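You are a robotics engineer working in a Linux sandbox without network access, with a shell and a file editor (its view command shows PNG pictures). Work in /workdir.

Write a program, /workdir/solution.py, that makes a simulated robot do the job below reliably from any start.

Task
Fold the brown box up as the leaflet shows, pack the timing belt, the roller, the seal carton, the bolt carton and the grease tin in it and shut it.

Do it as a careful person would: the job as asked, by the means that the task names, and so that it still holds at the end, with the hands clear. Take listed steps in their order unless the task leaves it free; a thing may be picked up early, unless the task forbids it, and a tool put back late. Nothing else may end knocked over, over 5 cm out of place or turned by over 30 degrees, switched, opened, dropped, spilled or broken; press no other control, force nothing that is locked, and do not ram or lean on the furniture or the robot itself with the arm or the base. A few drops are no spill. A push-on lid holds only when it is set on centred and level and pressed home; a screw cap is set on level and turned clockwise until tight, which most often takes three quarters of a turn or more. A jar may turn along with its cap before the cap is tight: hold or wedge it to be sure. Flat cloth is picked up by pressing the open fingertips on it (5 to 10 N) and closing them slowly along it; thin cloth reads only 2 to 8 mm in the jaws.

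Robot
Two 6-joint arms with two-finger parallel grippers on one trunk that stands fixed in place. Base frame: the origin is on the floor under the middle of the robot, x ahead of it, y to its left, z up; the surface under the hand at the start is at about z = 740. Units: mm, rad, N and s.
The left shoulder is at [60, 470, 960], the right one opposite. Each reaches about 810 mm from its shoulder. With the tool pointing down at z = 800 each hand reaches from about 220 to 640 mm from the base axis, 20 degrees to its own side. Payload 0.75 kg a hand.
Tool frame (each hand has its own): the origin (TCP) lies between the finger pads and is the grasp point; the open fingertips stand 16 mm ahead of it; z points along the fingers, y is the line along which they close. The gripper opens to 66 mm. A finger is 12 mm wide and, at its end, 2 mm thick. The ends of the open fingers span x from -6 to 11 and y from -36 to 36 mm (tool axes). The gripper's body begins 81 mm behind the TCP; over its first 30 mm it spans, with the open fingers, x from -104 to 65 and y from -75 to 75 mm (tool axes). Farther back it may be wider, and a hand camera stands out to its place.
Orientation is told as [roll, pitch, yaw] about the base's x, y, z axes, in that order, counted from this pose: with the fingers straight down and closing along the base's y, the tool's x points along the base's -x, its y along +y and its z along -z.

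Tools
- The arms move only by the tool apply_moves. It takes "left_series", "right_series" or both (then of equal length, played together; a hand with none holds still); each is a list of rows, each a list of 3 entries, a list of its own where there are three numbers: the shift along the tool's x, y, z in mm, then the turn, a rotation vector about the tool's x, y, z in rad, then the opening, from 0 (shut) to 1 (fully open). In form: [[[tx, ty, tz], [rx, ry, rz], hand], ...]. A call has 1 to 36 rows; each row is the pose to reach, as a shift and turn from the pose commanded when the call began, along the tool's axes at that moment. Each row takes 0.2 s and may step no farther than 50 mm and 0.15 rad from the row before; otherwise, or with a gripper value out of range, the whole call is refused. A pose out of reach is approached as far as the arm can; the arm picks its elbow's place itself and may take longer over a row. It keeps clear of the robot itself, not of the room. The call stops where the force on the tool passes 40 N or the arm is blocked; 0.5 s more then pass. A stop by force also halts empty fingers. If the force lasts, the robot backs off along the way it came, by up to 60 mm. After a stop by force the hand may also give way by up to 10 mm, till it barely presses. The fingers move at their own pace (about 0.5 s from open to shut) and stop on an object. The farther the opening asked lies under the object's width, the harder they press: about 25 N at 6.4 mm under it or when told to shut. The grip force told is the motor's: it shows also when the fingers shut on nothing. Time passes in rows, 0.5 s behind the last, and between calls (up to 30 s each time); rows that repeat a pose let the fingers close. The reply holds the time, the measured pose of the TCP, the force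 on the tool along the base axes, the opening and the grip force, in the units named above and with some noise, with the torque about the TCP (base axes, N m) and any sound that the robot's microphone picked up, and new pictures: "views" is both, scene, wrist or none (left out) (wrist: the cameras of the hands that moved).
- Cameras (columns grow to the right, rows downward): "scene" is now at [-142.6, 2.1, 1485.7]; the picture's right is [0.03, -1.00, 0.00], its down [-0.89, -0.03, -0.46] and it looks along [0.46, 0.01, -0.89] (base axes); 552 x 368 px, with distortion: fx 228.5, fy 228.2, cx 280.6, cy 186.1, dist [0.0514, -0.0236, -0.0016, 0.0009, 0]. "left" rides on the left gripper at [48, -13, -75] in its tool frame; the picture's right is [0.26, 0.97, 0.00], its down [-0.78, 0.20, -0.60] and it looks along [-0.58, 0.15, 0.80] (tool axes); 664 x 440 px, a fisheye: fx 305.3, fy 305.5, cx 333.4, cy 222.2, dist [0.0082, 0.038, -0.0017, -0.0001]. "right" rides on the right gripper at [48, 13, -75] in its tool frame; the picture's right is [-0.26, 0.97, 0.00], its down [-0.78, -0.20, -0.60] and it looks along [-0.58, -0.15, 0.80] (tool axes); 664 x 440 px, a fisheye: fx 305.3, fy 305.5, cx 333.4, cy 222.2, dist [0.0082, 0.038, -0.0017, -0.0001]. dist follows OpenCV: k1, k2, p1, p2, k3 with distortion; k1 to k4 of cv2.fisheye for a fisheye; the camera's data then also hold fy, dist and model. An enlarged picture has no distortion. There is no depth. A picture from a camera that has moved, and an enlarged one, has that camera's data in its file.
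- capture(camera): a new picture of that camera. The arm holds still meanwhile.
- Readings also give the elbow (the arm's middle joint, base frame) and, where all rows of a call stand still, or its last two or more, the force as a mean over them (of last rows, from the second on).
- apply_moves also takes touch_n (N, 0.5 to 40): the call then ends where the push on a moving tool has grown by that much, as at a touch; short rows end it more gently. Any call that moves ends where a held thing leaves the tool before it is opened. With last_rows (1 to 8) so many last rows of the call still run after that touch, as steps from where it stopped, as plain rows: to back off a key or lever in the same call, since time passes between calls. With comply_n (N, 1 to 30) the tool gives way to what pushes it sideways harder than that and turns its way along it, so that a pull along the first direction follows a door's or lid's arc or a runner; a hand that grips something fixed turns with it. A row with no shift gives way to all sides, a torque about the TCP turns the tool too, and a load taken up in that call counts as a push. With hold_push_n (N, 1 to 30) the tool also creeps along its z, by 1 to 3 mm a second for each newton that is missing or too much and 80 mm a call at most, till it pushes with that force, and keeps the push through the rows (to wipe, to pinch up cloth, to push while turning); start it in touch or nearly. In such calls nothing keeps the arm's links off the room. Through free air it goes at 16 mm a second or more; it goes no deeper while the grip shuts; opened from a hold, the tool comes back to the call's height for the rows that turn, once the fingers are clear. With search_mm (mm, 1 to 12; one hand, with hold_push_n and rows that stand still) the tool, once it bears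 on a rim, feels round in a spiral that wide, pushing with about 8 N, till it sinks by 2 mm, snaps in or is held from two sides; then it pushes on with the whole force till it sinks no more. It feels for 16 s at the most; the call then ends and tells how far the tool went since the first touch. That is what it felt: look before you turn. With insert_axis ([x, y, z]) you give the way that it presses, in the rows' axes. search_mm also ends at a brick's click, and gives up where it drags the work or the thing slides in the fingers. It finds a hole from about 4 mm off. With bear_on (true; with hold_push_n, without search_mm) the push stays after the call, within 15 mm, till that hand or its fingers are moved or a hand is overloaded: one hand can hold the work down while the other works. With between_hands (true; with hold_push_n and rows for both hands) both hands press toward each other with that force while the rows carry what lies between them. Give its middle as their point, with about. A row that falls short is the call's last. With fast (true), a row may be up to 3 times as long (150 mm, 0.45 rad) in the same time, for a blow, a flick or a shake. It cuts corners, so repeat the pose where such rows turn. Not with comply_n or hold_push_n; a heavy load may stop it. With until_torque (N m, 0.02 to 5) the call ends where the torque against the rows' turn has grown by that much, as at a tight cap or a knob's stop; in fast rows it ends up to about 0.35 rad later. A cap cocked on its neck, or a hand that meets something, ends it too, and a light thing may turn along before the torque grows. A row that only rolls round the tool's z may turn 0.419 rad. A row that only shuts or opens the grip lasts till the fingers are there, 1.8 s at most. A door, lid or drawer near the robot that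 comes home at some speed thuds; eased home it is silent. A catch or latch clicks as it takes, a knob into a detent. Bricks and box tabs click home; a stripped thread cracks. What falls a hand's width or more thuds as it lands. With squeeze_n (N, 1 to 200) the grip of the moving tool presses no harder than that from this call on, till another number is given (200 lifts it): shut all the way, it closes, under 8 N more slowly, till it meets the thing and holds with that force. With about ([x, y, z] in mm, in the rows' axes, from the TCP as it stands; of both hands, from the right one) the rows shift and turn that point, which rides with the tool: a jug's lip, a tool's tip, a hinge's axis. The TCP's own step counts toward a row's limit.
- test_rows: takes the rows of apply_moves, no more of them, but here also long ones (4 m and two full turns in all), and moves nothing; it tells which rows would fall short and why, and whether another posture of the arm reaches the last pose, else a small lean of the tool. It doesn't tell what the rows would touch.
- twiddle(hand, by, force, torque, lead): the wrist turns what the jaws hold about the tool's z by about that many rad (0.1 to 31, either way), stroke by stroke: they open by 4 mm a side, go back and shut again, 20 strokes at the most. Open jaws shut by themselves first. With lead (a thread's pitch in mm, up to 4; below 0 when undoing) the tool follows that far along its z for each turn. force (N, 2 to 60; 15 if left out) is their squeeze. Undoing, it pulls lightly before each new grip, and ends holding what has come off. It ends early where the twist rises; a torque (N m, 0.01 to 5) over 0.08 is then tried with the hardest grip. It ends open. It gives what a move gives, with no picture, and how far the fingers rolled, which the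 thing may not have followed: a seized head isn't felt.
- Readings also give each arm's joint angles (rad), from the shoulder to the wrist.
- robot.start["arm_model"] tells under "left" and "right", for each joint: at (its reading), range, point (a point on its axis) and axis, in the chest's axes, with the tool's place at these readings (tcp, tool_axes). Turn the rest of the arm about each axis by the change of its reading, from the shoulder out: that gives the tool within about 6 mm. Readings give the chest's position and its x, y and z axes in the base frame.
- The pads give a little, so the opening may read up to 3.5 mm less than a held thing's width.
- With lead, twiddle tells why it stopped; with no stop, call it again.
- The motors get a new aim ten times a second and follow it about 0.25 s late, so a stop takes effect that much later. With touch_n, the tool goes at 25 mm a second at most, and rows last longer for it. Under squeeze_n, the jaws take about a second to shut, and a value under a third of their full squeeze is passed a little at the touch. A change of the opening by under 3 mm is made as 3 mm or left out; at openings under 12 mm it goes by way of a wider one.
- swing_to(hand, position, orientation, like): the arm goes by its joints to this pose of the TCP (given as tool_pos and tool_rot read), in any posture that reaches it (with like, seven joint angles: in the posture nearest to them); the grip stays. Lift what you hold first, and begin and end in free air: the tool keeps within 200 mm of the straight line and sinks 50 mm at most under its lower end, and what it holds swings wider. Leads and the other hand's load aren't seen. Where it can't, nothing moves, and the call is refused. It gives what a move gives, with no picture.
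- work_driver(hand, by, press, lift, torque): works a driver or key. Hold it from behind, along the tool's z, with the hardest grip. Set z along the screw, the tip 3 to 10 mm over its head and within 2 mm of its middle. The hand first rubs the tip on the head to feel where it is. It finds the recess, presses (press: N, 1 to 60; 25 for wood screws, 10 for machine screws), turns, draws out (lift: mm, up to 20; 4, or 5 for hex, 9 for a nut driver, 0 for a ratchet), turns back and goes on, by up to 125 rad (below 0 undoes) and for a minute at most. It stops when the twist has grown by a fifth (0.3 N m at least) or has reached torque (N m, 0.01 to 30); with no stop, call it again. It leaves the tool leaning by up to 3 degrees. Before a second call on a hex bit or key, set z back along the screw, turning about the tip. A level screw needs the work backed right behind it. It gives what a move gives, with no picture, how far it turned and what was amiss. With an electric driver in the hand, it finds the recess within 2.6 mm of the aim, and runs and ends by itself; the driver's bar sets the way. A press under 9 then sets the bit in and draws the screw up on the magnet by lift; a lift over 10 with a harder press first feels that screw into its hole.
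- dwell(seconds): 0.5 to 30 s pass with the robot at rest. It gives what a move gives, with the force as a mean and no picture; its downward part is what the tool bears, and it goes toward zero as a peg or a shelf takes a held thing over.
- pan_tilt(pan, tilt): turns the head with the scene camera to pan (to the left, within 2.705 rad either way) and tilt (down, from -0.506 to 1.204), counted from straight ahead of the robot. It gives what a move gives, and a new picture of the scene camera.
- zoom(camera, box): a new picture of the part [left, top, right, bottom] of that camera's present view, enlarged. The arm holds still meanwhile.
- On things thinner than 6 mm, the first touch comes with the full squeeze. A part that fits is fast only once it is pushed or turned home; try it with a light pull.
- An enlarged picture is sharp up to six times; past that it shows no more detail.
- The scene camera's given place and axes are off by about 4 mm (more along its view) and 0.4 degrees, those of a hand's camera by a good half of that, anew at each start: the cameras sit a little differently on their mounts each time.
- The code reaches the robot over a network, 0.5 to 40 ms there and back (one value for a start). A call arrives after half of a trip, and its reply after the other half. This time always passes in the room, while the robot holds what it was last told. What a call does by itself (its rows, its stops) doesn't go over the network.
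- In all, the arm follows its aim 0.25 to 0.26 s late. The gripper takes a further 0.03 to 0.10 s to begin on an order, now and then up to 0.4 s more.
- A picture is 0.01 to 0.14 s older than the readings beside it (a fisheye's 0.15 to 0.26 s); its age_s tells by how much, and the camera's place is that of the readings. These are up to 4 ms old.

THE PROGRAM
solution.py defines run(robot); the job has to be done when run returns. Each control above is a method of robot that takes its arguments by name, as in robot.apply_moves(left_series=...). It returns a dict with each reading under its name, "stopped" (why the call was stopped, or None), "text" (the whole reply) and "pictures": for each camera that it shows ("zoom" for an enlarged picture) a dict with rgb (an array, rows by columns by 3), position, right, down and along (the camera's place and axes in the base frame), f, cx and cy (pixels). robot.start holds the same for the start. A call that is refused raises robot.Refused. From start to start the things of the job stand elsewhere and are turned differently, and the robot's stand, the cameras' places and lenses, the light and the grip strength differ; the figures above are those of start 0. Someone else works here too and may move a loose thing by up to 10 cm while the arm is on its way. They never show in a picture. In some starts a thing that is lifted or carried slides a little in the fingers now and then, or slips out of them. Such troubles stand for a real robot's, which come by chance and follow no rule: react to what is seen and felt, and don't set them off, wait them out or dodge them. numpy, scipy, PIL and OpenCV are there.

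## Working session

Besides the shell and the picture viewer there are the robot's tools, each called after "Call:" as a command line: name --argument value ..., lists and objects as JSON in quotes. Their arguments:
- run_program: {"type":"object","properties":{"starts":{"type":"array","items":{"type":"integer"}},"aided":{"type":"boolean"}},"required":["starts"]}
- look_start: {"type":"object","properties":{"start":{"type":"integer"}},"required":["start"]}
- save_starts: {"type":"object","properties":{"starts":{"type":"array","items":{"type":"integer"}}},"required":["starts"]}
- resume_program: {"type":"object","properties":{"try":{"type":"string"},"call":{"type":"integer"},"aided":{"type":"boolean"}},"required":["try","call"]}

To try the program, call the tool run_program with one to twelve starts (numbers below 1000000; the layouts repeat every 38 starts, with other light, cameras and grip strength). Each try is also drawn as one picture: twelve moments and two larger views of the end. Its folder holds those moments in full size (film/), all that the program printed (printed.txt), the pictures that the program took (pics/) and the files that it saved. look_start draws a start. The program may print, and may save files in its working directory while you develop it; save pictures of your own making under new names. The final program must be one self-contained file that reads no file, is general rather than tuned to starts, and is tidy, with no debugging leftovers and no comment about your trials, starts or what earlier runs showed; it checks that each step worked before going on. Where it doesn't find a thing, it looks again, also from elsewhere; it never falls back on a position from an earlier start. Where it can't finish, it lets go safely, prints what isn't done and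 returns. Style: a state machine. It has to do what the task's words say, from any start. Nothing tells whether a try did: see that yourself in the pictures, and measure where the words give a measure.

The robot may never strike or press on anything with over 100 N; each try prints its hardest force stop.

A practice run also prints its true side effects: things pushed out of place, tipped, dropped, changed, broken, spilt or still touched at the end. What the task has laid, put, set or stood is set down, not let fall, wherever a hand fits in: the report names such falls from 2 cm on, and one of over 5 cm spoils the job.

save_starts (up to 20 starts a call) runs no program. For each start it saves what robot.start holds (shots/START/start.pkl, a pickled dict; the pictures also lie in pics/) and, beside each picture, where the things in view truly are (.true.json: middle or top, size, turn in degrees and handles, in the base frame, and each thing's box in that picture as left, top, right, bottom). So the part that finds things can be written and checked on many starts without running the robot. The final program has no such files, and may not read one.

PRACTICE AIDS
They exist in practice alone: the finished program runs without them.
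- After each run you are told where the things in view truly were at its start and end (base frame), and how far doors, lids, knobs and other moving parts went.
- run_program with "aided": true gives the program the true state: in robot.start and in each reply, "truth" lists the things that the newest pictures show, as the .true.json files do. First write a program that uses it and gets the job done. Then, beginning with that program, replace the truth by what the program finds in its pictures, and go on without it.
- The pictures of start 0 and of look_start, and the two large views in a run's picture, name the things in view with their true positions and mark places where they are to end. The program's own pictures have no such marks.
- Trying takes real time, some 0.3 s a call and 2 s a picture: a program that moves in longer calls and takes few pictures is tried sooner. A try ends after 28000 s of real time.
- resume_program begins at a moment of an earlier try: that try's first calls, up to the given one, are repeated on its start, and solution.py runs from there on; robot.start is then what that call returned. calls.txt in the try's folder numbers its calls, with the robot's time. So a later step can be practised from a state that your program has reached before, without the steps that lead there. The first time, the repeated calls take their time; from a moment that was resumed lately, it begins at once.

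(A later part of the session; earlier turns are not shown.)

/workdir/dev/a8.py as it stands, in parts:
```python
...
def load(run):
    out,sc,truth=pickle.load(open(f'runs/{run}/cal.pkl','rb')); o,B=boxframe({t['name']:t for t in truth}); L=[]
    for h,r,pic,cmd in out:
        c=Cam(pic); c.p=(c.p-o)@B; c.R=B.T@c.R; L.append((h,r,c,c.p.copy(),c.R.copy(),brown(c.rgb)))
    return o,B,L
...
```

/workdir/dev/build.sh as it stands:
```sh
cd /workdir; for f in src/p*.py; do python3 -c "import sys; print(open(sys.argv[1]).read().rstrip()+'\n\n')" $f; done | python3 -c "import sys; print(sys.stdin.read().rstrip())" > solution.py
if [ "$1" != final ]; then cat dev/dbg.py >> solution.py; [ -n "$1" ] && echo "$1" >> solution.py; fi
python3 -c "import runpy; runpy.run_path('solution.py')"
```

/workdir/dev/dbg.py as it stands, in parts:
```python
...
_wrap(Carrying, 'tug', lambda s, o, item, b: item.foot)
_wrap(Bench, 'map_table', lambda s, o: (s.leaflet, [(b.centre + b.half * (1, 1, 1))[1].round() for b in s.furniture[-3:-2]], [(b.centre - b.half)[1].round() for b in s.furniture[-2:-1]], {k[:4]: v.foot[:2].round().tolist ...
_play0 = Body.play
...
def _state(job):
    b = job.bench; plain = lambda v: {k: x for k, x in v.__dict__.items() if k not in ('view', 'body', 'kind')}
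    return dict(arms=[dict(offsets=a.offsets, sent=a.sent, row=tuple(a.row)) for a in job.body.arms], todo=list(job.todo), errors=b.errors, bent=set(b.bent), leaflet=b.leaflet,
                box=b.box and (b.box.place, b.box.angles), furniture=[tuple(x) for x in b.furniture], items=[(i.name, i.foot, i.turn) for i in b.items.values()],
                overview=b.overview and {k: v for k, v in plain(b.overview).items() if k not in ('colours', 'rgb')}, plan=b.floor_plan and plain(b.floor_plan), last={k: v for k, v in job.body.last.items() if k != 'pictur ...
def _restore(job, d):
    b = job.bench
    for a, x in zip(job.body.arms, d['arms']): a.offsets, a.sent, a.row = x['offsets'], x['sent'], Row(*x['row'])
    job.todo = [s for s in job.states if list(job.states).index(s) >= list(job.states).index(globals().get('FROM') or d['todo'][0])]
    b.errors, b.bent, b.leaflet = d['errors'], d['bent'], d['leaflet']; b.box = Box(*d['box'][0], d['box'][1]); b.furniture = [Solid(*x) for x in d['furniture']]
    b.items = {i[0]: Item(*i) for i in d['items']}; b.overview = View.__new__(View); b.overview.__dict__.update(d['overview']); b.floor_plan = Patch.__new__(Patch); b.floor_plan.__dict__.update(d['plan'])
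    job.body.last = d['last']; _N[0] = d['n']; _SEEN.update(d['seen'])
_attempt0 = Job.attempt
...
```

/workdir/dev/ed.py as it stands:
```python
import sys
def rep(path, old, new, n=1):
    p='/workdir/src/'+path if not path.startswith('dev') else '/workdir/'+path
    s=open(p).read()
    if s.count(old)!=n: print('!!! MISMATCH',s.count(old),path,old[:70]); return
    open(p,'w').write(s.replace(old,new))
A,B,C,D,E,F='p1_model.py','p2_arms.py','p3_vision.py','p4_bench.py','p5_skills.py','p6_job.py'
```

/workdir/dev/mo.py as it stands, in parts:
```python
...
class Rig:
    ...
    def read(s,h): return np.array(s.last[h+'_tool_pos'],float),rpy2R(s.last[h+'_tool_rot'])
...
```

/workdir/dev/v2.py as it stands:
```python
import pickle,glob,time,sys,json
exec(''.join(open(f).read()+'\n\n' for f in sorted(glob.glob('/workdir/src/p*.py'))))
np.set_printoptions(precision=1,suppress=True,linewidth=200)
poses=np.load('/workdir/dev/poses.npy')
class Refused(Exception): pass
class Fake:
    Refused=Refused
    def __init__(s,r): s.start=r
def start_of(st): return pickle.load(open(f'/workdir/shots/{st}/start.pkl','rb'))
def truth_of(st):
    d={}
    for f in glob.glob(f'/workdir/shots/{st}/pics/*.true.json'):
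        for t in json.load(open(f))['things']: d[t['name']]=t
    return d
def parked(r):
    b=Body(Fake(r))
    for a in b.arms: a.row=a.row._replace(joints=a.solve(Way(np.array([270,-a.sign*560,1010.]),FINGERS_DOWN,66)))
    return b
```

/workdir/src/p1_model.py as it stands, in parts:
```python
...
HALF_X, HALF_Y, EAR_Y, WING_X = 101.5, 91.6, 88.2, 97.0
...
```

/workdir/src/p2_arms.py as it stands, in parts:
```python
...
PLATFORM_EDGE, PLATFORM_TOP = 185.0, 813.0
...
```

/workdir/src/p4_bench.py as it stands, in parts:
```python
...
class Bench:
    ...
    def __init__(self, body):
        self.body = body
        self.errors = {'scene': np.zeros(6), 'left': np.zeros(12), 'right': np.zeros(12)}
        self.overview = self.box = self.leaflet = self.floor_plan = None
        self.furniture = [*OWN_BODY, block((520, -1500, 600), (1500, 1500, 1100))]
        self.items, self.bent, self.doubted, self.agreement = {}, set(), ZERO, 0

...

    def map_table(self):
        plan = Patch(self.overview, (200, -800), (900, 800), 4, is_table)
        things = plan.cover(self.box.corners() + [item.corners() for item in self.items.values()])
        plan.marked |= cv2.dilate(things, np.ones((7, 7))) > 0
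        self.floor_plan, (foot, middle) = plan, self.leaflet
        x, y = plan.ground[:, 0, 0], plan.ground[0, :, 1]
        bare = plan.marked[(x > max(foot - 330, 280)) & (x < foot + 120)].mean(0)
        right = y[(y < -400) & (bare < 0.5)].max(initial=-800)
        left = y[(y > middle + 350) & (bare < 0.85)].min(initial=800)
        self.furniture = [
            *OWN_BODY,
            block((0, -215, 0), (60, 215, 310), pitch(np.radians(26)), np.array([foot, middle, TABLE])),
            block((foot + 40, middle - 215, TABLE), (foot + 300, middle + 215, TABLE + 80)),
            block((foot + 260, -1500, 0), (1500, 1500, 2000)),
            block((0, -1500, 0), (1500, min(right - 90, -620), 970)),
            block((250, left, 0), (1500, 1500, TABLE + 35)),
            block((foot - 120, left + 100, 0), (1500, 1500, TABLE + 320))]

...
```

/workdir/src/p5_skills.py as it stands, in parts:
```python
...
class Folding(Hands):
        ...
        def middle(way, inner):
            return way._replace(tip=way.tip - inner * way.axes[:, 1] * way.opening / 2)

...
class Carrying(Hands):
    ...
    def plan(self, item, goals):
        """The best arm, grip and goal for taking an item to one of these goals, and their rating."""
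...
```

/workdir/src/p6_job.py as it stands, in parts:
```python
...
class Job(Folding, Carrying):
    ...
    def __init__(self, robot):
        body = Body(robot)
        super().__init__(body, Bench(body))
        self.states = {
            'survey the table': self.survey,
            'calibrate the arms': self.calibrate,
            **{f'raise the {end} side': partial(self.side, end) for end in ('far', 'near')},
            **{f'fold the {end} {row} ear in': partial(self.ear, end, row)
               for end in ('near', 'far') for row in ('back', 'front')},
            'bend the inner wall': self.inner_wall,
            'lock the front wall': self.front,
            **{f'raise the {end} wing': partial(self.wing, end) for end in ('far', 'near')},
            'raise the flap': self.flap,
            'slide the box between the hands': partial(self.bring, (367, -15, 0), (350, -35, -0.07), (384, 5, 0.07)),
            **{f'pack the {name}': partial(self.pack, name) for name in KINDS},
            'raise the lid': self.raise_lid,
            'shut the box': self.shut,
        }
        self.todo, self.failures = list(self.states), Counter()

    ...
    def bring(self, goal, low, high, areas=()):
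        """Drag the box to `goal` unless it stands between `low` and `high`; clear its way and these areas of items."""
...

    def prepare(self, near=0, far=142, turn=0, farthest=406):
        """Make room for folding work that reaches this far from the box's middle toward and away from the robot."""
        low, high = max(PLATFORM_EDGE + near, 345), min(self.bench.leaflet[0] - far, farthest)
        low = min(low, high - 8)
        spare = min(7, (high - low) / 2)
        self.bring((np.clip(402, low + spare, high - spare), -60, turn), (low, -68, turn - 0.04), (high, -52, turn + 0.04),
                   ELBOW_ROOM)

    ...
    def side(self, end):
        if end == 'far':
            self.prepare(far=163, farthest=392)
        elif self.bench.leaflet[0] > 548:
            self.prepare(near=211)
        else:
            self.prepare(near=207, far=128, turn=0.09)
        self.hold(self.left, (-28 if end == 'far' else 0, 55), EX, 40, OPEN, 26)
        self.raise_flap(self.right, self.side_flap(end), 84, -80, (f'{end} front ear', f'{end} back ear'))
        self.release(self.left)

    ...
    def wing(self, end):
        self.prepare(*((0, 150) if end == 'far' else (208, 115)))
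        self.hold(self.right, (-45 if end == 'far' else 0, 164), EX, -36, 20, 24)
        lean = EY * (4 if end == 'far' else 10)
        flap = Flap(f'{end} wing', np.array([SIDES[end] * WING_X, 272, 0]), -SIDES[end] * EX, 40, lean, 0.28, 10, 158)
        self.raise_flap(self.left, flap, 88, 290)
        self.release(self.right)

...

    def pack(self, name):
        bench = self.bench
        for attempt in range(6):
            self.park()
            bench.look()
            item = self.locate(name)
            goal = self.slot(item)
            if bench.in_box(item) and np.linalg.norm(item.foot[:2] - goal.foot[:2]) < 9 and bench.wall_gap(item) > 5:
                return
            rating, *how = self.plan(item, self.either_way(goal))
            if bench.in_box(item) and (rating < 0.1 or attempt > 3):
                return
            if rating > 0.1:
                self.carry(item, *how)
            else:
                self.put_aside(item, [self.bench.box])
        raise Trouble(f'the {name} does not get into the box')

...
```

```bash
cd /workdir && cat dev/pinchstat.py; python3 dev/pinchstat.py '121_*' | cut -c1-200 | tail -70
```

```text
import re,sys,glob
def nums(s): return [float(x) for x in re.findall(r'-?\d+\.?\d*',s)]
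for d in sorted(sum([glob.glob('runs/'+p) for p in sys.argv[1:]],[])):
    try: L=open(d+'/moves.txt').read().split('\n')
    except: continue
    P=[l for l in L if re.match(r'\d+ pinch:\d+',l)]
    looks=[(int(m.group(1)),m.group(2)) for m in re.finditer(r'look\d+\[(\d+)\] [lr] .*?err \[.*?\](.*)',open(d+'/printed.txt').read())]
    groups=[];last=-9
    for l in P:
        n=int(l.split()[0])
        if n-last>2: groups.append([])
        groups[-1].append(l);last=n
    for g in groups:
        def part(l):
            m=re.search(r'([lr])\* at \[(.*?)\] err \[(.*?)\] push \[(.*?)\] F \[(.*?)\] w ([\d.]+)/(\d+) g (\d+)',l)
            return m.group(1),nums(m.group(2)),nums(m.group(3)),nums(m.group(4)),nums(m.group(5)),float(m.group(6)),float(m.group(8))
        try: ps=[part(l) for l in g]
        except Exception as e: continue
        n=int(g[0].split()[0]); what=re.search(r'(wing|side|flap|inner_wall):\d+ ?\|?',g[0].replace('raise_flap',''))
        before=[x for x in looks if x[0]<n][-1:]; after=[x for x in looks if x[0]>n][:1]
        keep=lambda s:' '.join(w for w in s.split() if re.match('(nw|fwg|fs|ns|flap|wt|iw)=',w))
        if len(ps)<5: print(d[5:],n,'short');continue
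        print(d[5:],n,what and what.group(1),ps[0][0],'x%d'%ps[0][1][0],'z',ps[0][2][2],ps[1][2][2],'Fz',ps[0][4][2],ps[1][4][2],ps[2][4][2],'| sq err',ps[3][2],'F',[int(f) for f in ps[3][4]],'w',ps[3][5],'| end w',ps[4][5],'g',int(ps[4][6]),'|',keep(before[0][1]) if before else '','->',keep(after[0][1]) if after else '')
121_start22 503 wing l x525 z -0.7 -0.9 Fz 14.0 8.0 5.0 | sq err [1.9, 0.6, -0.3] F [18, -4, 10] w 47.9 | end w 36.3 g 0 | fwg=1/0 -> fwg=20/20
121_start22 517 wing l x519 z -0.7 -1.0 Fz 16.0 8.0 4.0 | sq err [2.7, 2.4, -0.3] F [15, 0, 6] w 39.3 | end w 32.3 g 10 | fwg=20/20 -> fwg=28/34
121_start22 572 wing l x284 z -3.1 -0.1 Fz 3.0 16.0 2.0 | sq err [-5.7, 1.2, -0.1] F [-17, 4, 25] w 48.2 | end w 38.3 g 9 | nw=-0/0 -> nw=21/22
121_start22 584 wing l x284 z -3.3 -0.0 Fz 4.0 18.0 10.0 | sq err [-9.7, -0.0, -0.4] F [-20, 7, 20] w 46.9 | end w 32.0 g 11 | nw=21/22 -> nw=37/37
121_start22 640 flap l x402 z -1.2 -1.1 Fz 18.0 12.0 5.0 | sq err [-2.4, 3.1, -1.0] F [-2, 14, 18] w 44.6 | end w 38.9 g 8 | flap=1/1 -> flap=24/21
121_start23 122 side r x516 z 2.2 0.8 Fz 19.0 9.0 8.0 | sq err [3.5, 0.5, 1.4] F [16, 2, 14] w 55.9 | end w 41.4 g 0 | fs=-0/0 -> fs=16/17
121_start23 134 side r x512 z 2.3 0.9 Fz 18.0 9.0 7.0 | sq err [3.6, 0.6, 1.7] F [17, 3, 9] w 48.8 | end w 41.8 g 8 | fs=16/17 -> fs=28/30
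121_start23 187 side r x278 z -3.0 0.3 Fz 12.0 18.0 0.0 | sq err [0.1, -2.1, 0.3] F [-12, -4, 19] w 57.4 | end w 46.6 g 10 | ns=-0/0 -> ns=26/27
121_start23 371 inner_wall r x390 z 0.6 -0.4 Fz 20.0 15.0 11.0 | sq err [1.4, -6.9, -0.1] F [-5, -14, 26] w 54.0 | end w 49.6 g 6 | wt=-1/-0 ns=88/78 -> wt=7/2 iw=0/6 ns=88/78
121_start23 383 inner_wall r x392 z 0.7 -0.2 Fz 20.0 13.0 11.0 | sq err [-1.1, -4.6, 0.1] F [-6, -13, 22] w 56.2 | end w 49.2 g 7 | wt=7/2 iw=0/6 ns=88/78 -> wt=14/3 iw=0/14 ns=88/78
121_start23 497 wing l x519 z -1.2 -1.1 Fz 15.0 6.0 4.0 | sq err [2.4, 0.7, -0.4] F [17, -2, 11] w 48.1 | end w 33.7 g 0 | fwg=0/0 -> fwg=16/18
121_start23 509 wing l x514 z -1.2 -1.0 Fz 17.0 9.0 4.0 | sq err [3.2, 0.7, 0.0] F [12, 1, 5] w 40.3 | end w 32.9 g 9 | fwg=16/18 -> fwg=25/32
121_start23 564 wing l x287 z -3.1 0.2 Fz 9.0 21.0 11.0 | sq err [-5.5, 1.3, 0.0] F [-17, 4, 23] w 51.4 | end w 37.7 g 0 | nw=0/0 -> nw=0/1
121_start23 577 wing l x288 z -2.5 0.6 Fz 11.0 20.0 12.0 | sq err [-6.4, -0.5, 0.4] F [-22, 6, 27] w 51.8 | end w 38.9 g 12 | nw=0/1 -> nw=20/20
121_start23 589 wing l x290 z 0.8 0.2 Fz 22.0 15.0 15.0 | sq err [-1.1, 0.1, 0.6] F [-16, 4, 21] w 44.0 | end w 32.9 g 10 | nw=20/20 -> nw=36/37
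121_start23 644 flap l x401 z -1.4 -0.9 Fz 20.0 18.0 7.0 | sq err [-1.1, 2.0, -0.6] F [-5, 13, 20] w 47.0 | end w 40.7 g 11 | flap=-2/1 -> flap=22/24
121_start23 656 flap l x402 z -1.2 -1.1 Fz 20.0 16.0 9.0 | sq err [-1.3, 2.4, -0.7] F [-8, 14, 19] w 42.2 | end w 28.5 g 1 | flap=22/24 -> flap=54/54
121_start24 127 side r x509 z 1.8 0.8 Fz 17.0 9.0 4.0 | sq err [3.3, -0.7, 1.3] F [16, 4, 13] w 55.2 | end w 44.6 g 0 | fs=-0/0 -> fs=11/12
121_start24 139 side r x508 z 1.7 0.7 Fz 17.0 9.0 5.0 | sq err [4.6, -2.0, 1.7] F [13, -1, 5] w 49.9 | end w 43.0 g 9 | fs=11/12 -> fs=24/25
121_start24 192 side r x276 z 1.7 0.5 Fz 26.0 17.0 12.0 | sq err [-1.6, 0.1, 0.9] F [-14, -3, 21] w 51.8 | end w 44.6 g 0 | ns=-0/0 -> ns=4/4
121_start24 204 side r x278 z 1.9 1.1 Fz 25.0 17.0 11.0 | sq err [-1.1, 0.2, 1.6] F [-17, -1, 22] w 52.3 | end w 45.8 g 3 | ns=4/4 -> ns=23/23
121_start24 216 side r x280 z 1.7 0.7 Fz 22.0 15.0 20.0 | sq err [-1.3, 0.9, 0.7] F [-14, -5, 18] w 46.3 | end w 35.8 g 0 | ns=23/23 -> ns=43/45
121_start24 388 inner_wall r x390 z 0.4 -0.1 Fz 20.0 12.0 12.0 | sq err [0.6, -4.5, 0.0] F [-4, -10, 22] w 55.0 | end w 52.1 g 7 | wt=0/-0 -> wt=9/8
121_start24 400 inner_wall r x392 z 0.7 0.1 Fz 18.0 12.0 6.0 | sq err [0.2, -3.4, 0.3] F [-3, -9, 16] w 52.3 | end w 47.8 g 10 | wt=9/8 -> wt=15/13
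121_start24 512 wing l x514 z -1.3 -1.5 Fz 14.0 7.0 2.0 | sq err [3.1, 0.5, -1.2] F [18, -3, 9] w 43.9 | end w 37.9 g 4 | fwg=-0/0 -> fwg=19/20
121_start24 524 wing l x508 z -1.2 -1.7 Fz 16.0 6.0 5.0 | sq err [2.9, 0.8, -1.0] F [16, -1, 5] w 38.9 | end w 32.4 g 8 | fwg=19/20 -> fwg=28/33
121_start24 588 wing l x283 z -0.8 -0.5 Fz 13.0 9.0 0.0 | sq err [-1.5, 1.4, -0.6] F [-12, 3, 18] w 48.2 | end w 38.9 g 8 | nw=1/0 -> nw=20/21
121_start24 600 wing l x284 z -0.6 -0.4 Fz 13.0 10.0 6.0 | sq err [-1.0, 0.2, -0.4] F [-12, 5, 11] w 41.3 | end w 31.2 g 7 | nw=20/21 -> nw=40/41
121_start24 656 flap l x402 z -1.7 -1.5 Fz 12.0 10.0 1.0 | sq err [-2.0, 2.8, -1.6] F [-1, 14, 13] w 46.3 | end w 38.4 g 10 | flap=-2/0 -> flap=21/22
121_start24 668 flap l x402 z -1.8 -1.8 Fz 11.0 8.0 1.0 | sq err [-2.3, 1.8, -1.6] F [-3, 15, 12] w 43.2 | end w 29.3 g 1 | flap=21/22 -> flap=55/54
121_start25 123 side r x514 z 0.7 -0.1 Fz 19.0 10.0 9.0 | sq err [3.8, -1.0, 0.9] F [14, 1, 15] w 55.3 | end w 42.2 g 0 | fs=2/0 -> fs=18/15
121_start25 135 side r x512 z 0.5 0.1 Fz 17.0 10.0 7.0 | sq err [4.9, -2.2, 1.2] F [13, 2, 9] w 49.8 | end w 41.6 g 8 | fs=18/15 -> fs=31/27
121_start25 199 side r x280 z 2.4 0.6 Fz 26.0 18.0 12.0 | sq err [-0.0, -1.5, 0.9] F [-14, -4, 26] w 56.4 | end w 43.3 g 0 | ns=1/0 -> ns=0/0
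121_start25 211 side r x280 z 2.6 1.2 Fz 30.0 22.0 15.0 | sq err [-0.9, -1.5, 1.3] F [-19, -4, 25] w 53.6 | end w 46.7 g 10 | ns=0/0 -> ns=21/21
121_start25 223 side r x283 z 2.1 0.7 Fz 32.0 18.0 20.0 | sq err [-0.5, -0.6, 0.9] F [-16, -6, 24] w 51.1 | end w 41.2 g 10 | ns=21/21 -> ns=38/38
121_start25 394 inner_wall r x389 z -0.3 -0.2 Fz 20.0 13.0 7.0 | sq err [0.6, -4.3, -0.2] F [-4, -8, 22] w 56.2 | end w 53.0 g 7 | wt=1/-0 -> wt=10/9
121_start25 406 inner_wall r x390 z -0.3 -0.3 Fz 19.0 14.0 7.0 | sq err [-0.5, -3.3, -0.3] F [-3, -9, 18] w 55.1 | end w 43.5 g 6 | wt=10/9 -> wt=9/9
121_start25 418 inner_wall r x390 z -0.1 -0.2 Fz 18.0 15.0 9.0 | sq err [-1.4, 1.8, -0.1] F [-2, -8, 13] w 54.5 | end w 43.5 g 4 | wt=9/9 -> wt=12/10
121_start25 430 inner_wall r x388 z -0.0 -0.0 Fz 18.0 15.0 10.0 | sq err [-2.2, 5.5, 0.1] F [1, -7, 14] w 49.4 | end w 42.2 g 0 | wt=12/10 -> wt=18/10 iw=0/9
121_start25 544 wing l x525 z -0.6 -1.4 Fz 16.0 7.0 5.0 | sq err [1.3, 2.6, -0.4] F [17, -2, 11] w 48.3 | end w 38.4 g 6 | fwg=3/0 -> fwg=18/20
121_start25 556 wing l x519 z -0.4 -1.5 Fz 18.0 9.0 5.0 | sq err [1.4, 5.2, -0.2] F [12, 3, 4] w 39.3 | end w 33.8 g 7 | fwg=18/20 -> fwg=34/32
121_start25 610 wing l x287 z -0.7 -0.5 Fz 12.0 12.0 1.0 | sq err [-1.1, 6.0, -0.6] F [-10, 3, 15] w 49.8 | end w 40.3 g 9 | nw=1/1 -> nw=24/23
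121_start25 656 flap l x413 z -1.1 -1.1 Fz 12.0 9.0 1.0 | sq err [-4.5, 1.8, -1.1] F [-2, 12, 14] w 50.2 | end w 39.1 g 11 | flap=1/0 -> flap=27/25
121_start8 98 side r x518 z 0.8 0.3 Fz 16.0 10.0 6.0 | sq err [2.4, 1.6, 1.2] F [15, 5, 12] w 55.7 | end w 42.6 g 0 | fs=-0/0 -> fs=13/13
121_start8 110 side r x516 z 0.9 0.4 Fz 16.0 9.0 7.0 | sq err [3.2, 0.4, 1.3] F [16, 2, 8] w 50.9 | end w 42.2 g 7 | fs=13/13 -> fs=26/27
121_start8 163 side r x279 z -2.3 1.6 Fz 10.0 18.0 2.0 | sq err [-0.7, -0.7, 0.8] F [-12, -3, 14] w 57.6 | end w 45.4 g 6 | ns=1/0 -> ns=26/25
121_start8 346 inner_wall r x386 z -0.2 -0.4 Fz 17.0 12.0 7.0 | sq err [-1.6, -5.0, -0.2] F [-4, -11, 22] w 56.3 | end w 51.8 g 6 | wt=0/-0 -> wt=7/8
121_start8 358 inner_wall r x388 z -0.5 -0.6 Fz 14.0 12.0 13.0 | sq err [-1.1, -5.9, -0.1] F [-4, -11, 17] w 55.0 | end w 48.6 g 6 | wt=7/8 -> wt=12/10
121_start8 473 wing l x522 z 1.1 0.9 Fz 19.0 9.0 7.0 | sq err [3.3, -0.1, 0.9] F [14, -1, 12] w 45.4 | end w 37.1 g 0 | fwg=1/0 -> fwg=4/3
121_start8 485 wing l x521 z 1.0 0.7 Fz 18.0 8.0 6.0 | sq err [3.4, -1.2, 0.8] F [16, 0, 10] w 45.4 | end w 37.8 g 6 | fwg=4/3 -> fwg=23/22
121_start8 497 wing l x516 z 1.0 0.7 Fz 16.0 9.0 6.0 | sq err [4.3, 0.2, 1.3] F [16, 0, 6] w 38.7 | end w 31.4 g 10 | fwg=23/22 -> fwg=34/35
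121_start8 551 wing l x285 z -2.7 0.3 Fz 4.0 17.0 11.0 | sq err [-9.0, 0.8, 0.3] F [-20, 8, 26] w 52.2 | end w 37.8 g 0 | nw=3/0 -> nw=-1/1
121_start8 564 wing l x287 z 0.1 0.8 Fz 21.0 17.0 7.0 | sq err [-1.9, 1.4, 0.8] F [-18, 6, 25] w 48.3 | end w 37.4 g 0 | nw=-1/1 -> nw=24/22
121_start8 578 wing l x291 z 0.1 0.1 Fz 23.0 18.0 23.0 | sq err [-2.1, 2.4, 0.4] F [-15, 3, 18] w 40.3 | end w 30.7 g 8 | nw=24/22 -> nw=47/47
121_start8 623 flap l x411 z 0.6 0.2 Fz 20.0 19.0 9.0 | sq err [-0.3, 3.4, 0.2] F [-2, 13, 19] w 45.4 | end w 38.1 g 9 | flap=-0/0 -> flap=17/20
121_start8 635 flap l x412 z 0.7 0.1 Fz 20.0 16.0 9.0 | sq err [-0.7, 1.2, 0.2] F [-2, 12, 13] w 44.5 | end w 32.3 g 2 | flap=17/20 -> flap=58/57
121_start9 172 side r x516 z 0.8 -0.2 Fz 18.0 8.0 4.0 | sq err [2.2, 0.1, 0.1] F [16, 4, 12] w 55.2 | end w 43.3 g 0 | fs=-1/0 -> fs=12/14
121_start9 184 side r x513 z 0.8 -0.1 Fz 18.0 8.0 5.0 | sq err [3.0, -0.7, 0.6] F [17, 3, 7] w 50.5 | end w 43.0 g 8 | fs=12/14 -> fs=23/25
121_start9 196 side r x508 z 0.7 -0.5 Fz 18.0 10.0 5.0 | sq err [2.7, -0.7, 0.3] F [14, 2, 9] w 45.6 | end w 37.4 g 7 | fs=23/25 -> fs=34/38
121_start9 248 side r x278 z -3.3 -0.1 Fz 9.0 16.0 2.0 | sq err [-0.5, -3.1, -0.2] F [-13, -5, 17] w 57.1 | end w 48.2 g 8 | ns=0/0 -> ns=26/26
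121_start9 420 inner_wall r x391 z -0.3 -0.9 Fz 16.0 10.0 5.0 | sq err [-1.1, -2.9, -0.7] F [-3, -9, 19] w 54.7 | end w 52.4 g 6 | wt=-0/-0 ns=87/80 -> wt=8/6 ns=87/80
121_start9 432 inner_wall r x393 z -0.2 -0.8 Fz 19.0 11.0 8.0 | sq err [-0.3, -3.9, -0.6] F [-5, -9, 14] w 53.3 | end w 47.6 g 7 | wt=8/6 ns=87/80 -> wt=13/8 iw=0/6 ns=87/80
121_start9 545 wing l x528 z -3.4 -3.7 Fz 10.0 3.0 1.0 | sq err [1.0, 0.5, -3.4] F [16, -2, 9] w 48.4 | end w 34.7 g 0 | fwg=-2/0 -> fwg=11/16
121_start9 557 wing l x519 z -3.7 -3.8 Fz 12.0 6.0 2.0 | sq err [1.3, 2.8, -3.0] F [15, 0, 4] w 41.2 | end w 33.9 g 8 | fwg=11/16 -> fwg=24/32
121_start9 639 wing l x284 z -3.3 -1.8 Fz 2.0 9.0 9.0 | sq err [-7.3, 3.8, -1.1] F [-15, 5, 22] w 43.1 | end w 35.1 g 0 | nw=1/0 -> nw=2/1
121_start9 652 wing l x286 z -1.0 -1.2 Fz 14.0 9.0 1.0 | sq err [-1.2, 5.1, -1.6] F [-15, 4, 15] w 45.6 | end w 34.9 g 0 | nw=2/1 -> nw=6/5
121_start9 664 wing l x289 z -1.4 -1.7 Fz 12.0 6.0 -0.0 | sq err [-1.3, 5.4, -1.8] F [-12, 2, 8] w 43.7 | end w 37.0 g 5 | nw=6/5 -> nw=21/20
121_start9 676 wing l x298 z -1.6 -1.7 Fz 9.0 7.0 6.0 | sq err [-3.3, 3.9, -1.9] F [-13, 4, 10] w 39.8 | end w 32.3 g 8 | nw=21/20 -> nw=39/38
121_start9 732 flap l x402 z -3.8 -3.0 Fz 9.0 8.0 3.0 | sq err [-5.2, 3.3, -2.9] F [-4, 13, 14] w 44.2 | end w 38.1 g 5 | flap=-3/1 -> flap=21/22
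121_start9 744 flap l x403 z -3.8 -3.2 Fz 8.0 7.0 1.0 | sq err [-4.1, 2.8, -3.1] F [-4, 13, 9] w 39.5 | end w 29.5 g 2 | flap=21/22 -> flap=53/52
```

```bash
cd /workdir && ls runs/121_start17/pics | sed -n 1,400p | awk -F_ '$1>=660 && $1<=700' | head; cat dev/mont.py | head -30; cat src/p1_model.py | sed -n 1,283p | grep -n "TABLE\|WING_X\|HALF_X" | head -20
```

```text
671_zoom.json
671_zoom.png
683_zoom.json
683_zoom.png
690_zoom.json
690_zoom.png
691_left.json
691_left.png
import sys,glob
from PIL import Image
run=sys.argv[1]; fs=sorted(glob.glob(f'/workdir/runs/{run}*/pics/*.png'),key=lambda f:int(f.split('/')[-1].split('_')[0]))
sel=[glob.glob(f"/workdir/runs/{run}*/pics/{i[1:]}_*.png")[0] if i[0]=="n" else fs[int(i)] for i in sys.argv[2:]]; print([f.split('/')[-1] for f in sel])
n=len(sel); c=2 if n<=4 else 3; w=1320//c; h=w*2//3
W=Image.new('RGB',(w*c,h*((n+c-1)//c)))
for i,f in enumerate(sel): W.paste(Image.open(f).resize((w,h)),(w*(i%c),h*(i//c)))
W.save('/tmp/a.png')
15:TABLE = 740.0
66:    return np.dstack([x, y, np.full(x.shape, TABLE)])
142:HALF_X, HALF_Y, EAR_Y, WING_X = 101.5, 91.6, 88.2, 97.0
160:    add('floor', None, (0, 0), EX, across((HALF_X, -HALF_Y), (HALF_X, HALF_Y)))
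164:    add('back wall', 'floor', (0, HALF_Y), EY, across((HALF_X, HALF_Y), (HALF_X, 139.7)))
165:    add('lid', 'back wall', (0, 139.7), EY, across((WING_X, 139.7), (WING_X, 312.7)))
173:        add(f'{end} side', 'floor', (s * HALF_X, 0), s * EX,
174:            mirrored((HALF_X, -EAR_Y), (149.6, -EAR_Y), (149.6, EAR_Y), (HALF_X, EAR_Y)))
179:        add(f'{end} wing', 'lid', (s * WING_X, 0), s * EX,
180:            mirrored((WING_X, 146), (104, 147.5), (113, 153), (122, 163), (130, 175.5), (137, 189), (137, 290.5),
181:                     (WING_X, 306)))
211:        return np.r_[self.place[:2], TABLE]
```

View /workdir/runs/121_start17/film.png

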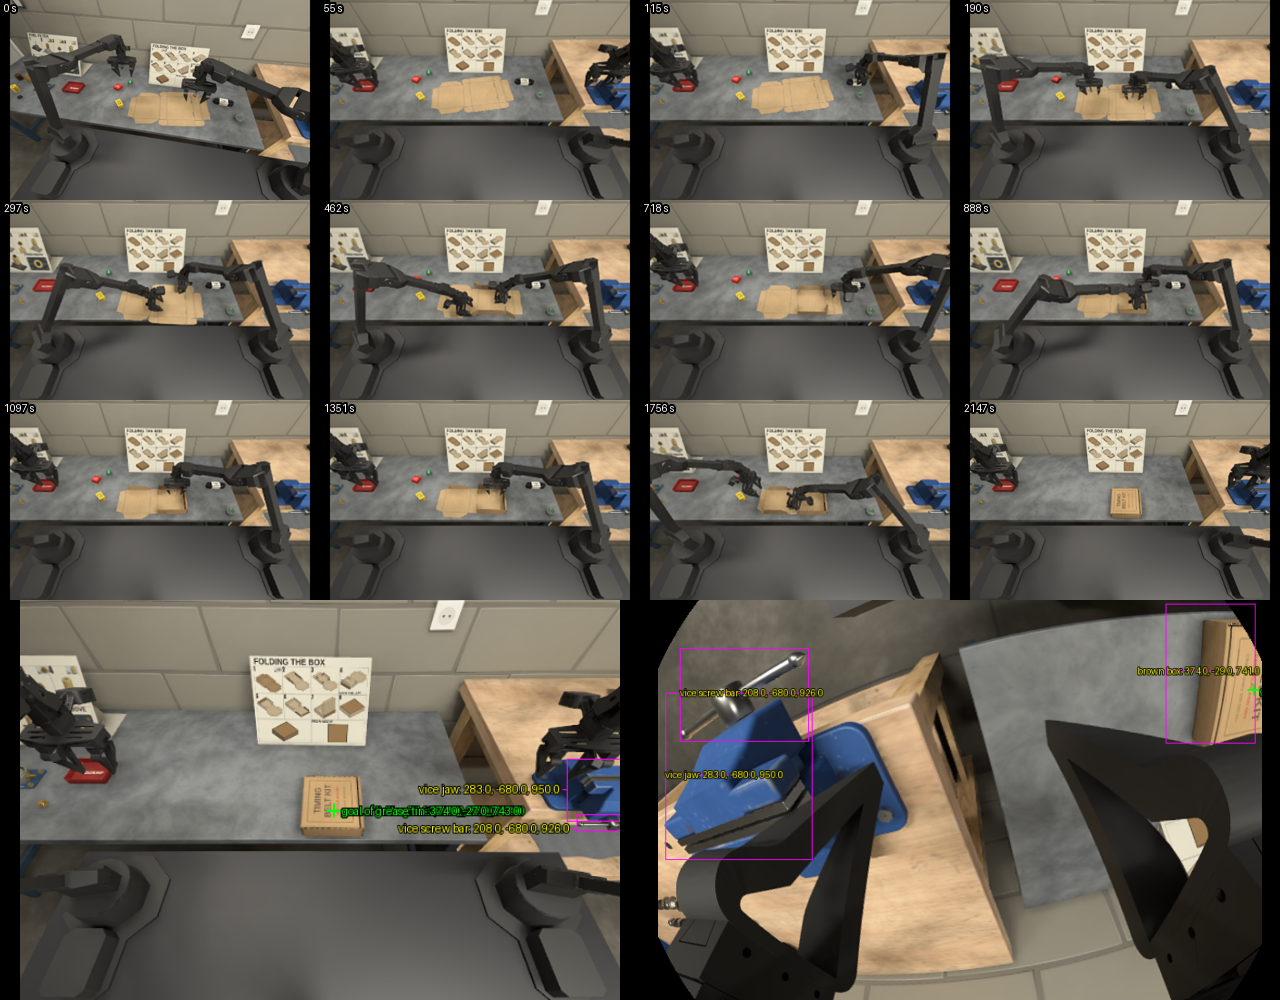

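```bash
cd /workdir && for d in runs/121_start*; do echo $d $(grep -m2 "map_table" $d/printed.txt | tail -1 | cut -c1-60); done; grep -n "^def\|^class" dev/h.py; ls shots | wc -l
```

```text
runs/121_start13 map_table[56] (array([630., -3.]), [np.float64(-686.0)],
runs/121_start17 map_table[56] (array([680., 59.]), [np.float64(-620.0)],
runs/121_start20 map_table[57] (array([586., -74.]), [np.float64(-742.0)],
runs/121_start21 map_table[56] (array([624., -54.]), [np.float64(-746.0)],
runs/121_start22 map_table[56] (array([682., 23.]), [np.float64(-642.0)],
runs/121_start23 map_table[56] (array([664., 45.]), [np.float64(-620.0)],
runs/121_start24 map_table[56] (array([568., -85.]), [np.float64(-690.0)],
runs/121_start25 map_table[56] (array([ 624., -161.]), [np.float64(-802.0)]
runs/121_start8 map_table[56] (array([660., 119.]), [np.float64(-620.0)],
runs/121_start9 map_table[56] (array([660., 0.]), [np.float64(-690.0)],
6:def job_of(f):
8:def pic(run,n):
11:def zview(job,run,n): return View(pic(run,n),job.bench.errors['scene'],job.body.arms)
12:def load_look(run,k):
19:def overlay(v,box,size=(660,440)):
26:def wview(f):
86
```

```bash
cd /workdir && python3 dev/mont.py 121_start17 n690 n691 n683 n671
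```

```text
['690_zoom.png', '691_left.png', '683_zoom.png', '671_zoom.png']
```

View /tmp/a.png

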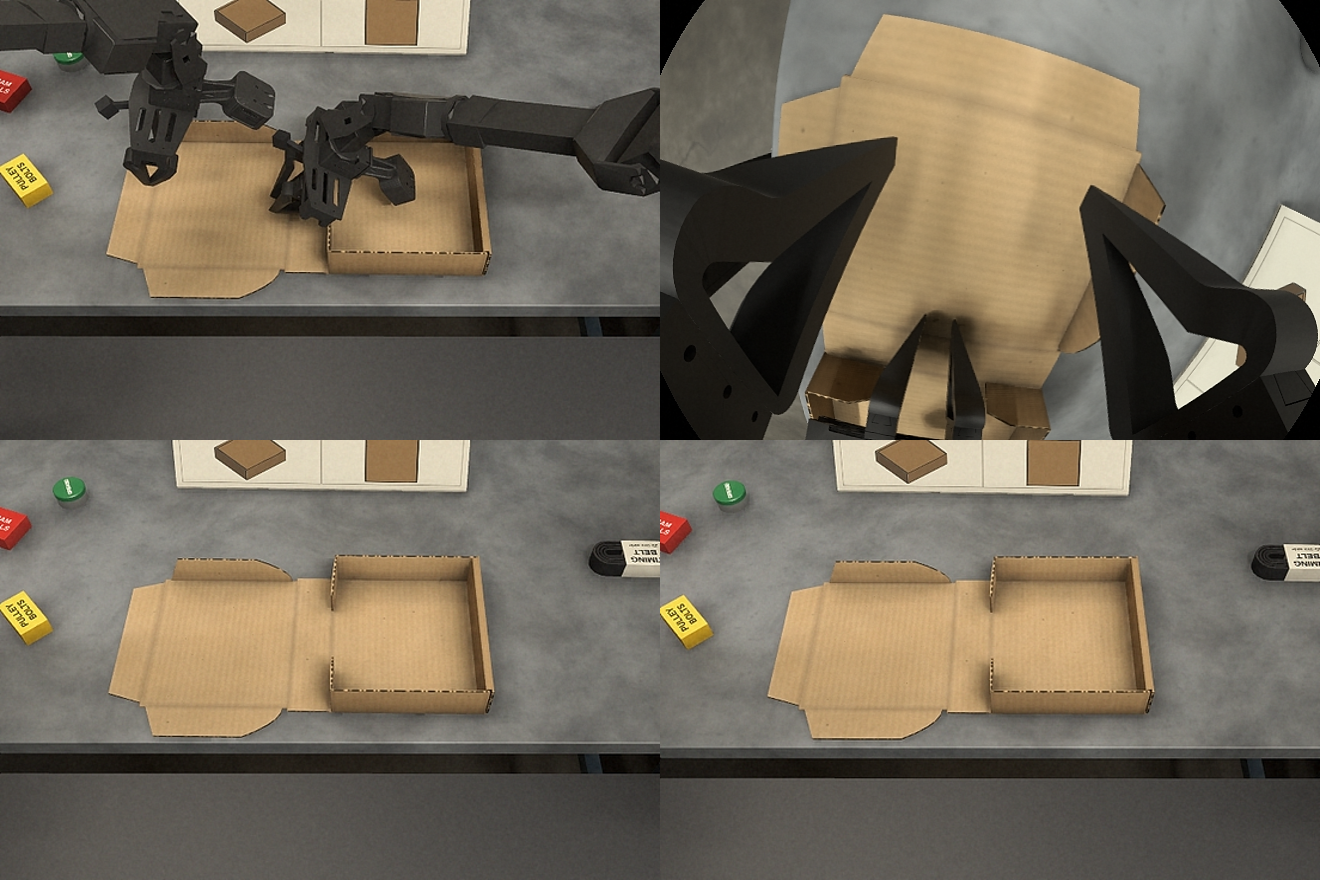

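```bash
cd /workdir && cat dev/h.py | head -30; cat > /tmp/t.py <<'EOF'
import pickle,glob,numpy as np
np.set_printoptions(precision=2,suppress=True,linewidth=200)
for d in sorted(glob.glob('runs/121_start*')):
    fs=sorted(glob.glob(d+'/st_*.pkl'),key=lambda f:float(f.split('st_')[1].split('_')[0]))
    s=pickle.load(open(fs[2],'rb')); p=s['plan']; x=p['ground'][:,0,0]; y=p['ground'][0,:,1]
    sel=(y>-350)&(y<450)
    print(d[9:],s['leaflet'][0],x[6],p['marked'][6:22][:,sel].mean(1))
EOF
python3 /tmp/t.py
```

```text
exec(open('/workdir/dev/v2.py').read())
from PIL import Image
_d=open('/workdir/dev/dbg.py').read()
_N=[0]; _SEEN={}
exec(_d[_d.index('def _restore'):_d.index('_attempt0 =')])
def job_of(f):
    d=pickle.load(open(f,'rb')); job=Job(Fake(d['last'])); _restore(job,d); return job
def pic(run,n):
    f=glob.glob(f'/workdir/runs/{run}*/pics/{n}_*.png')[0]
    d=json.load(open(f[:-3]+'json')); d['rgb']=np.array(Image.open(f).convert('RGB')); return d
def zview(job,run,n): return View(pic(run,n),job.bench.errors['scene'],job.body.arms)
def load_look(run,k):
    d=pickle.load(open(glob.glob(f'/workdir/runs/{run}*/look{k:03d}.pkl')[0],'rb')); views=[]
    for x in d['views']:
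        v=View.__new__(View); v.__dict__.update(x); v.rgb=cv2.imdecode(x['rgb'],1); v.free=np.float32(cv2.imdecode(x['free'],0))
        v.arm=None if x['name']=='scene' else type('A',(),dict(sign=1 if x['name']=='right' else -1,name=x['name']))()
        v.colours=cv2.GaussianBlur(v.rgb.astype(np.float32),(0,0),0.6); v.colours/=v.table_colour(); views.append(v)
    d['views']=views; d['box']=Box(*d['got'][0],d['got'][1]); d['before']=Box(*d['place'],d['angles']); return d
def overlay(v,box,size=(660,440)):
    im=cv2.resize(v.rgb,None,fx=2,fy=2,interpolation=cv2.INTER_CUBIC)
    if box:
        for c in box.corners():
            for p in v.pixels(c): 
                if np.abs(p).max()<2000: cv2.circle(im,tuple(np.int32(p*2+.5).tolist()),2,(0,255,0),-1)
    return cv2.resize(im,size,interpolation=cv2.INTER_AREA)
def wview(f):
    d=json.load(open(f[:-3]+'json')); rgb=np.array(Image.open(f).convert('RGB')); v=View.__new__(View); name='right' if 'right' in f else 'left'
    v.arm=type('A',(),dict(sign=1 if name=='right' else -1,name=name))(); v.name=name; v.rgb=rgb
    v.focal=np.array([d['f'],d['fy']]); v.centre=np.array([d['cx'],d['cy']]); v.lens=d['dist']; v.place=np.array(d['position']); v.axes=np.column_stack([d['right'],d['down'],d['along']])
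    free=np.zeros(rgb.shape[:2],np.float32); cv2.circle(free, tuple(v.centre.astype(int).tolist()), int(1.05 * v.focal[0]), 1, -1)
start13 630.0 224.0 [0. 0. 1. 1. 1. 1. 1. 1. 1. 1. 1. 1. 1. 1. 1. 1.]
start17 680.0 224.0 [0.   0.   0.   0.   0.   0.   0.3  0.74 0.94 1.   1.   1.   1.   1.   1.   1.  ]
start20 586.0 224.0 [0.64 1.   1.   1.   1.   1.   1.   1.   1.   1.   1.   1.   1.   1.   1.   1.  ]
start21 624.0 224.0 [0.27 1.   1.   1.   1.   1.   1.   1.   1.   1.   1.   1.   1.   1.   1.   1.  ]
start22 682.0 224.0 [0.   0.   0.   0.   0.   0.   0.35 0.99 1.   1.   1.   1.   1.   1.   1.   1.  ]
start23 664.0 224.0 [0.   0.   0.   0.   0.   0.   0.17 0.45 0.82 1.   1.   1.   1.   1.   1.   1.  ]
start24 568.0 224.0 [0.48 0.49 1.   1.   1.   1.   1.   1.   1.   1.   1.   1.   1.   1.   1.   1.  ]
start25 624.0 224.0 [0.28 0.94 0.95 1.   1.   1.   1.   1.   1.   1.   1.   1.   1.   1.   1.   1.  ]
start8 660.0 224.0 [0.24 0.26 0.26 0.27 0.28 0.43 0.9  0.94 1.   1.   1.   1.   1.   1.   1.   1.  ]
start9 660.0 224.0 [0.36 0.37 0.39 0.41 0.42 0.64 0.96 1.   1.   1.   1.   1.   1.   1.   1.   1.  ]
```

```bash
cd /workdir && grep -E "^(16[4-9]|17[0-2]) " runs/121_start13/moves.txt | grep -v travel | cut -c1-240; sed -n 22,30p runs/121_start13/printed.txt | cut -c1-150; grep -E "^(44[4-9]|45[0-2]) " runs/121_start25/moves.txt | grep -v travel | cut -c1-260;  sed -n 66,74p runs/121_start25/printed.txt | cut -c1-150; python3 - <<'EOF'
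import re,glob,numpy as np
out=[]
for f in glob.glob('/workdir/runs/121_*/moves.txt'):
    L=open(f).read().split('\n')
    for l in L:
        if ' drag:1194' in l:
            for m in re.finditer(r'push \[(.*?)\] F \[(.*?)\]',l):
                p=np.array(m.group(1).split(),float);F=np.array(m.group(2).split(),float); out.append((np.linalg.norm(F),np.linalg.norm(p)))
a=np.array(out); print(len(a),np.percentile(a[:,0],[50,90,99,100]),np.percentile(a[:,1],[50,90,99,100]))
EOF
```

```text
167 approach:1108 drag:1174 bring:1850 | r* at [383. -90.  14.] err [ 0.2 -0.8  0.4] push [0. 0. 0.] F [0. 0. 0.] w 65.9/66 g 0 # fs=90 ffe=-36 fbe=-36
169 approach:1108 drag:1174 bring:1850 | l* at [391. 170.  14.] err [ 0.3 -0.9  1. ] push [0. 0. 0.] F [ 0. -0.  1.] w 65.9/66 g 0 # fs=90
170 drag:1175 bring:1850 prepare:1858 | l* at [391. 170.   4.] err [-2.5  2.2 -2.2] push [  0.   0. -12.] F [-2.  2. 17.] w 65.2/66 g 0 | r* at [383. -90.   4.] err [-1.7 -3.5 -1.3] push [  0.   0. -12.] F [-2. -2. 16.] w 65.7/66 g 0 # fs=9
171 drag:1194 bring:1850 prepare:1858 | l* at [401. 175.   2.] err [0.5 0.6 0.6] push [ 3.  1. -7.] F [0. 0. 5.] w 65.9/66 g 0 | r* at [401. -85.   3.] err [-2.9 -3.9  0.1] push [  9.   3. -20.] F [-1. -1.  6.] w 65.9/66 g 0 # fs=90
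172 withdraw:1131 recover:1794 | r* at [399. -89.  90.] err [ 0.1  0.5 -1.6] push [0. 0. 0.] F [-0.  0. -2.] w 65.9/66 g 0 # fs=90 ffe=-36
  look9[141] r q=0.99 at [384.5 -63.9  -1.6] err [5.1 4.5 0.5] fs=29/31 ffe=-2/0 fbe=2/0
  look10[160] r q=0.99 at [383.8 -64.6  -1.9] err [5.  4.6 0.4] fs=91/90 ffe=-36/-36 fbe=-35/-36
== raise the near side @call 163 t=302
  look11[165] s q=0.99 at [384.1 -64.6  -1.7] err [5.1 4.6 0.6]
   NOTE[171] stopped in row 10 (right hand): the force on the tool passed its limit at 40 N drag:1194 bring:1850 prepare:1858
Failed to raise the near side: a move was stopped: stopped in row 10 (right hand): the force on the tool passed its limit at 40 N (the readings are fr
== raise the near side @call 176 t=339
  look12[177] s q=0.99 at [399.3 -61.5  -0.9] err [4.9 4.9 0.6]
  look13[184] r q=0.99 at [400.2 -62.3  -0.9] err [5.6 4.9 0.8] ns=-2/0 nfe=0/0 nbe=1/0
447 approach:1108 drag:1174 bring:1850 | r* at [389. -35.  14.] err [-1.3  1.6  3.1] push [0. 0. 0.] F [0. 1. 1.] w 65.7/66 g 0 # wt=10 fs=80 ffe=81 fbe=87 ns=92 nfe=90 nbe=87
449 approach:1108 drag:1174 bring:1850 | l* at [373. 225.  14.] err [-0.   2.6  0.1] push [0. 0. 0.] F [ 1. -1.  1.] w 65.9/66 g 0 # wt=10 fs=80 ffe=81 ns=92 nfe=90
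450 drag:1175 bring:1850 prepare:1858 | l* at [373. 225.   4.] err [-1.4  3.8 -0.9] push [  0.   0. -12.] F [-3.  3. 23.] w 65.2/66 g 0 | r* at [389. -35.   4.] err [-1.8 -1.1  1.8] push [  0.   0. -12.] F [-4. -4. 19.] w 65.0/66 g 0 # wt=10 fs=80 ffe=81 ns=92
451 drag:1194 bring:1850 prepare:1858 | l* at [399. 175.   3.] err [ 0.2  5.6 -0.7] push [  3.  -6. -14.] F [-0. -0.  5.] w 65.7/66 g 0 | r* at [399. -85.   6.] err [ 0.7 -3.3 -0. ] push [  1.  -5. -13.] F [-2. -3.  1.] w 65.7/66 g 0 # wt=11 fs=80 ffe=81 ns=91
452 withdraw:1131 recover:1794 | r* at [377. -88.  90.] err [0.3 1.5 0.8] push [0. 0. 0.] F [ 2.  4. -1.] w 65.7/66 g 0 # ffe=81 ns=91 nfe=90
== lock the front wall @call 442 t=837
  look38[444] s q=0.99 at [387.1  -9.9   3.5] err [3.7 1.1 0.7] fw=2/-1 wt=14/10 iw=0/9
  look39[445] s q=0.99 at [387.1  -9.9   3.5] err [3.7 1.1 0.8] iw=0/9
   NOTE[451] stopped in row 15 (left hand): the force on the tool passed its limit at 40 N drag:1194 bring:1850 prepare:1858
Failed to lock the front wall: a move was stopped: stopped in row 15 (left hand): the force on the tool passed its limit at 40 N (the readings are fro
== lock the front wall @call 456 t=874
  look40[457] s q=0.99 at [403.1 -51.7   1. ] err [ 6.5 -8.5 -1.2] fw=3/0 wt=9/11 iw=6/9
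  look41[458] s q=0.99 at [403.1 -51.7   1. ] err [ 6.5 -8.5 -1.2]
  drag[465] [399. -60.   0.]
326 [13.15294644 18.41187253 25.71461426 26.77685568] [15.39480432 22.38302929 23.88357288 24.59674775]
```

```bash
cd /workdir && cat > /tmp/e.py <<'EOF'
exec(open('/workdir/dev/ed.py').read())
rep(D, '''        self.overview = self.box = self.leaflet = self.floor_plan = None
''', '''        self.overview = self.box = self.leaflet = self.floor_plan = self.edge = None
''')
rep(D, '''    def map_table(self):
        plan''', '''    def map_table(self):
        """Find the table's front edge, its bare parts and the furniture round it."""
        plan''')
rep(D, '''        bare = plan.marked[(x > max''', '''        off_table = plan.marked[:, (y > -350) & (y < 450)].mean(1) < 0.85
        self.edge = x[off_table & (x > 236) & (x < 280)].max(initial=PLATFORM_EDGE) + 10
        bare = plan.marked[(x > max''')
rep(F, '''            'slide the box between the hands': partial(self.bring, (367, -15, 0), (350, -35, -0.07), (384, 5, 0.07)),
''', '''            'slide the box between the hands': self.centre,
''')
rep(F, '''    def prepare(self, near=0, far=142, turn=0, farthest=406):
        """Make room for folding work that reaches this far from the box's middle toward and away from the robot."""
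        low, high = max(PLATFORM_EDGE + near, 345), min(self.bench.leaflet[0] - far, farthest)
''', '''    def prepare(self, near=0, far=142, turn=0, farthest=406, landing=0):
        """Make room for folding work that reaches this far from the box's middle toward and away from the robot.

        A finger is to come down on the table as far as `landing` in front of the box's middle.
        """
        landing += self.bench.edge
        low, high = max(PLATFORM_EDGE + near, landing, 345), min(self.bench.leaflet[0] - far, max(farthest, landing + 14))
''')
rep(F, '''            self.prepare(near=211)
''', '''            self.prepare(near=211, landing=168)
''')
rep(F, '''        self.prepare(*((0, 150) if end == 'far' else (208, 115)))
''', '''        if end == 'far':
            self.prepare(far=150)
        else:
            self.prepare(near=208, far=115, landing=156)
''')
rep(F, '''    def pack(self, name):
''', '''    def centre(self):
        low = max(350, self.bench.edge + HALF_X)
        self.bring((max(367, low + 8), -15, 0), (low, -35, -0.07), (max(384, low + 16), 5, 0.07))

    def pack(self, name):
''')
EOF
python3 /tmp/e.py && sed -i "s/errors=b.errors, bent=set(b.bent), leaflet=b.leaflet,/errors=b.errors, bent=set(b.bent), leaflet=b.leaflet, edge=b.edge,/; s/    job.body.last = d\['last'\]; _N\[0\] = d\['n'\]; _SEEN.update(d\['seen'\])/    job.body.last = d['last']; _N[0] = d['n']; _SEEN.update(d['seen']); b.edge = d.get('edge') or (262 if d['leaflet'][0] > 650 else 195)/; s/lambda s, o: (s.leaflet, \[/lambda s, o: (s.leaflet, s.edge, [/" dev/dbg.py && grep -c "edge" dev/dbg.py && sh dev/build.sh "MAX_FAIL=3;STOP_AT='raise the flap'"; grep "^== " runs/121_start17/printed.txt | head -12
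```

```text
3
== survey the table @call 1 t=1
== calibrate the arms @call 8 t=12
== raise the far side @call 57 t=98
== raise the near side @call 178 t=324
== fold the near back ear in @call 231 t=432
== fold the near front ear in @call 261 t=491
== fold the far back ear in @call 291 t=549
== fold the far front ear in @call 322 t=612
== bend the inner wall @call 364 t=701
== lock the front wall @call 394 t=763
== raise the far wing @call 477 t=913
== raise the near wing @call 556 t=1055
```

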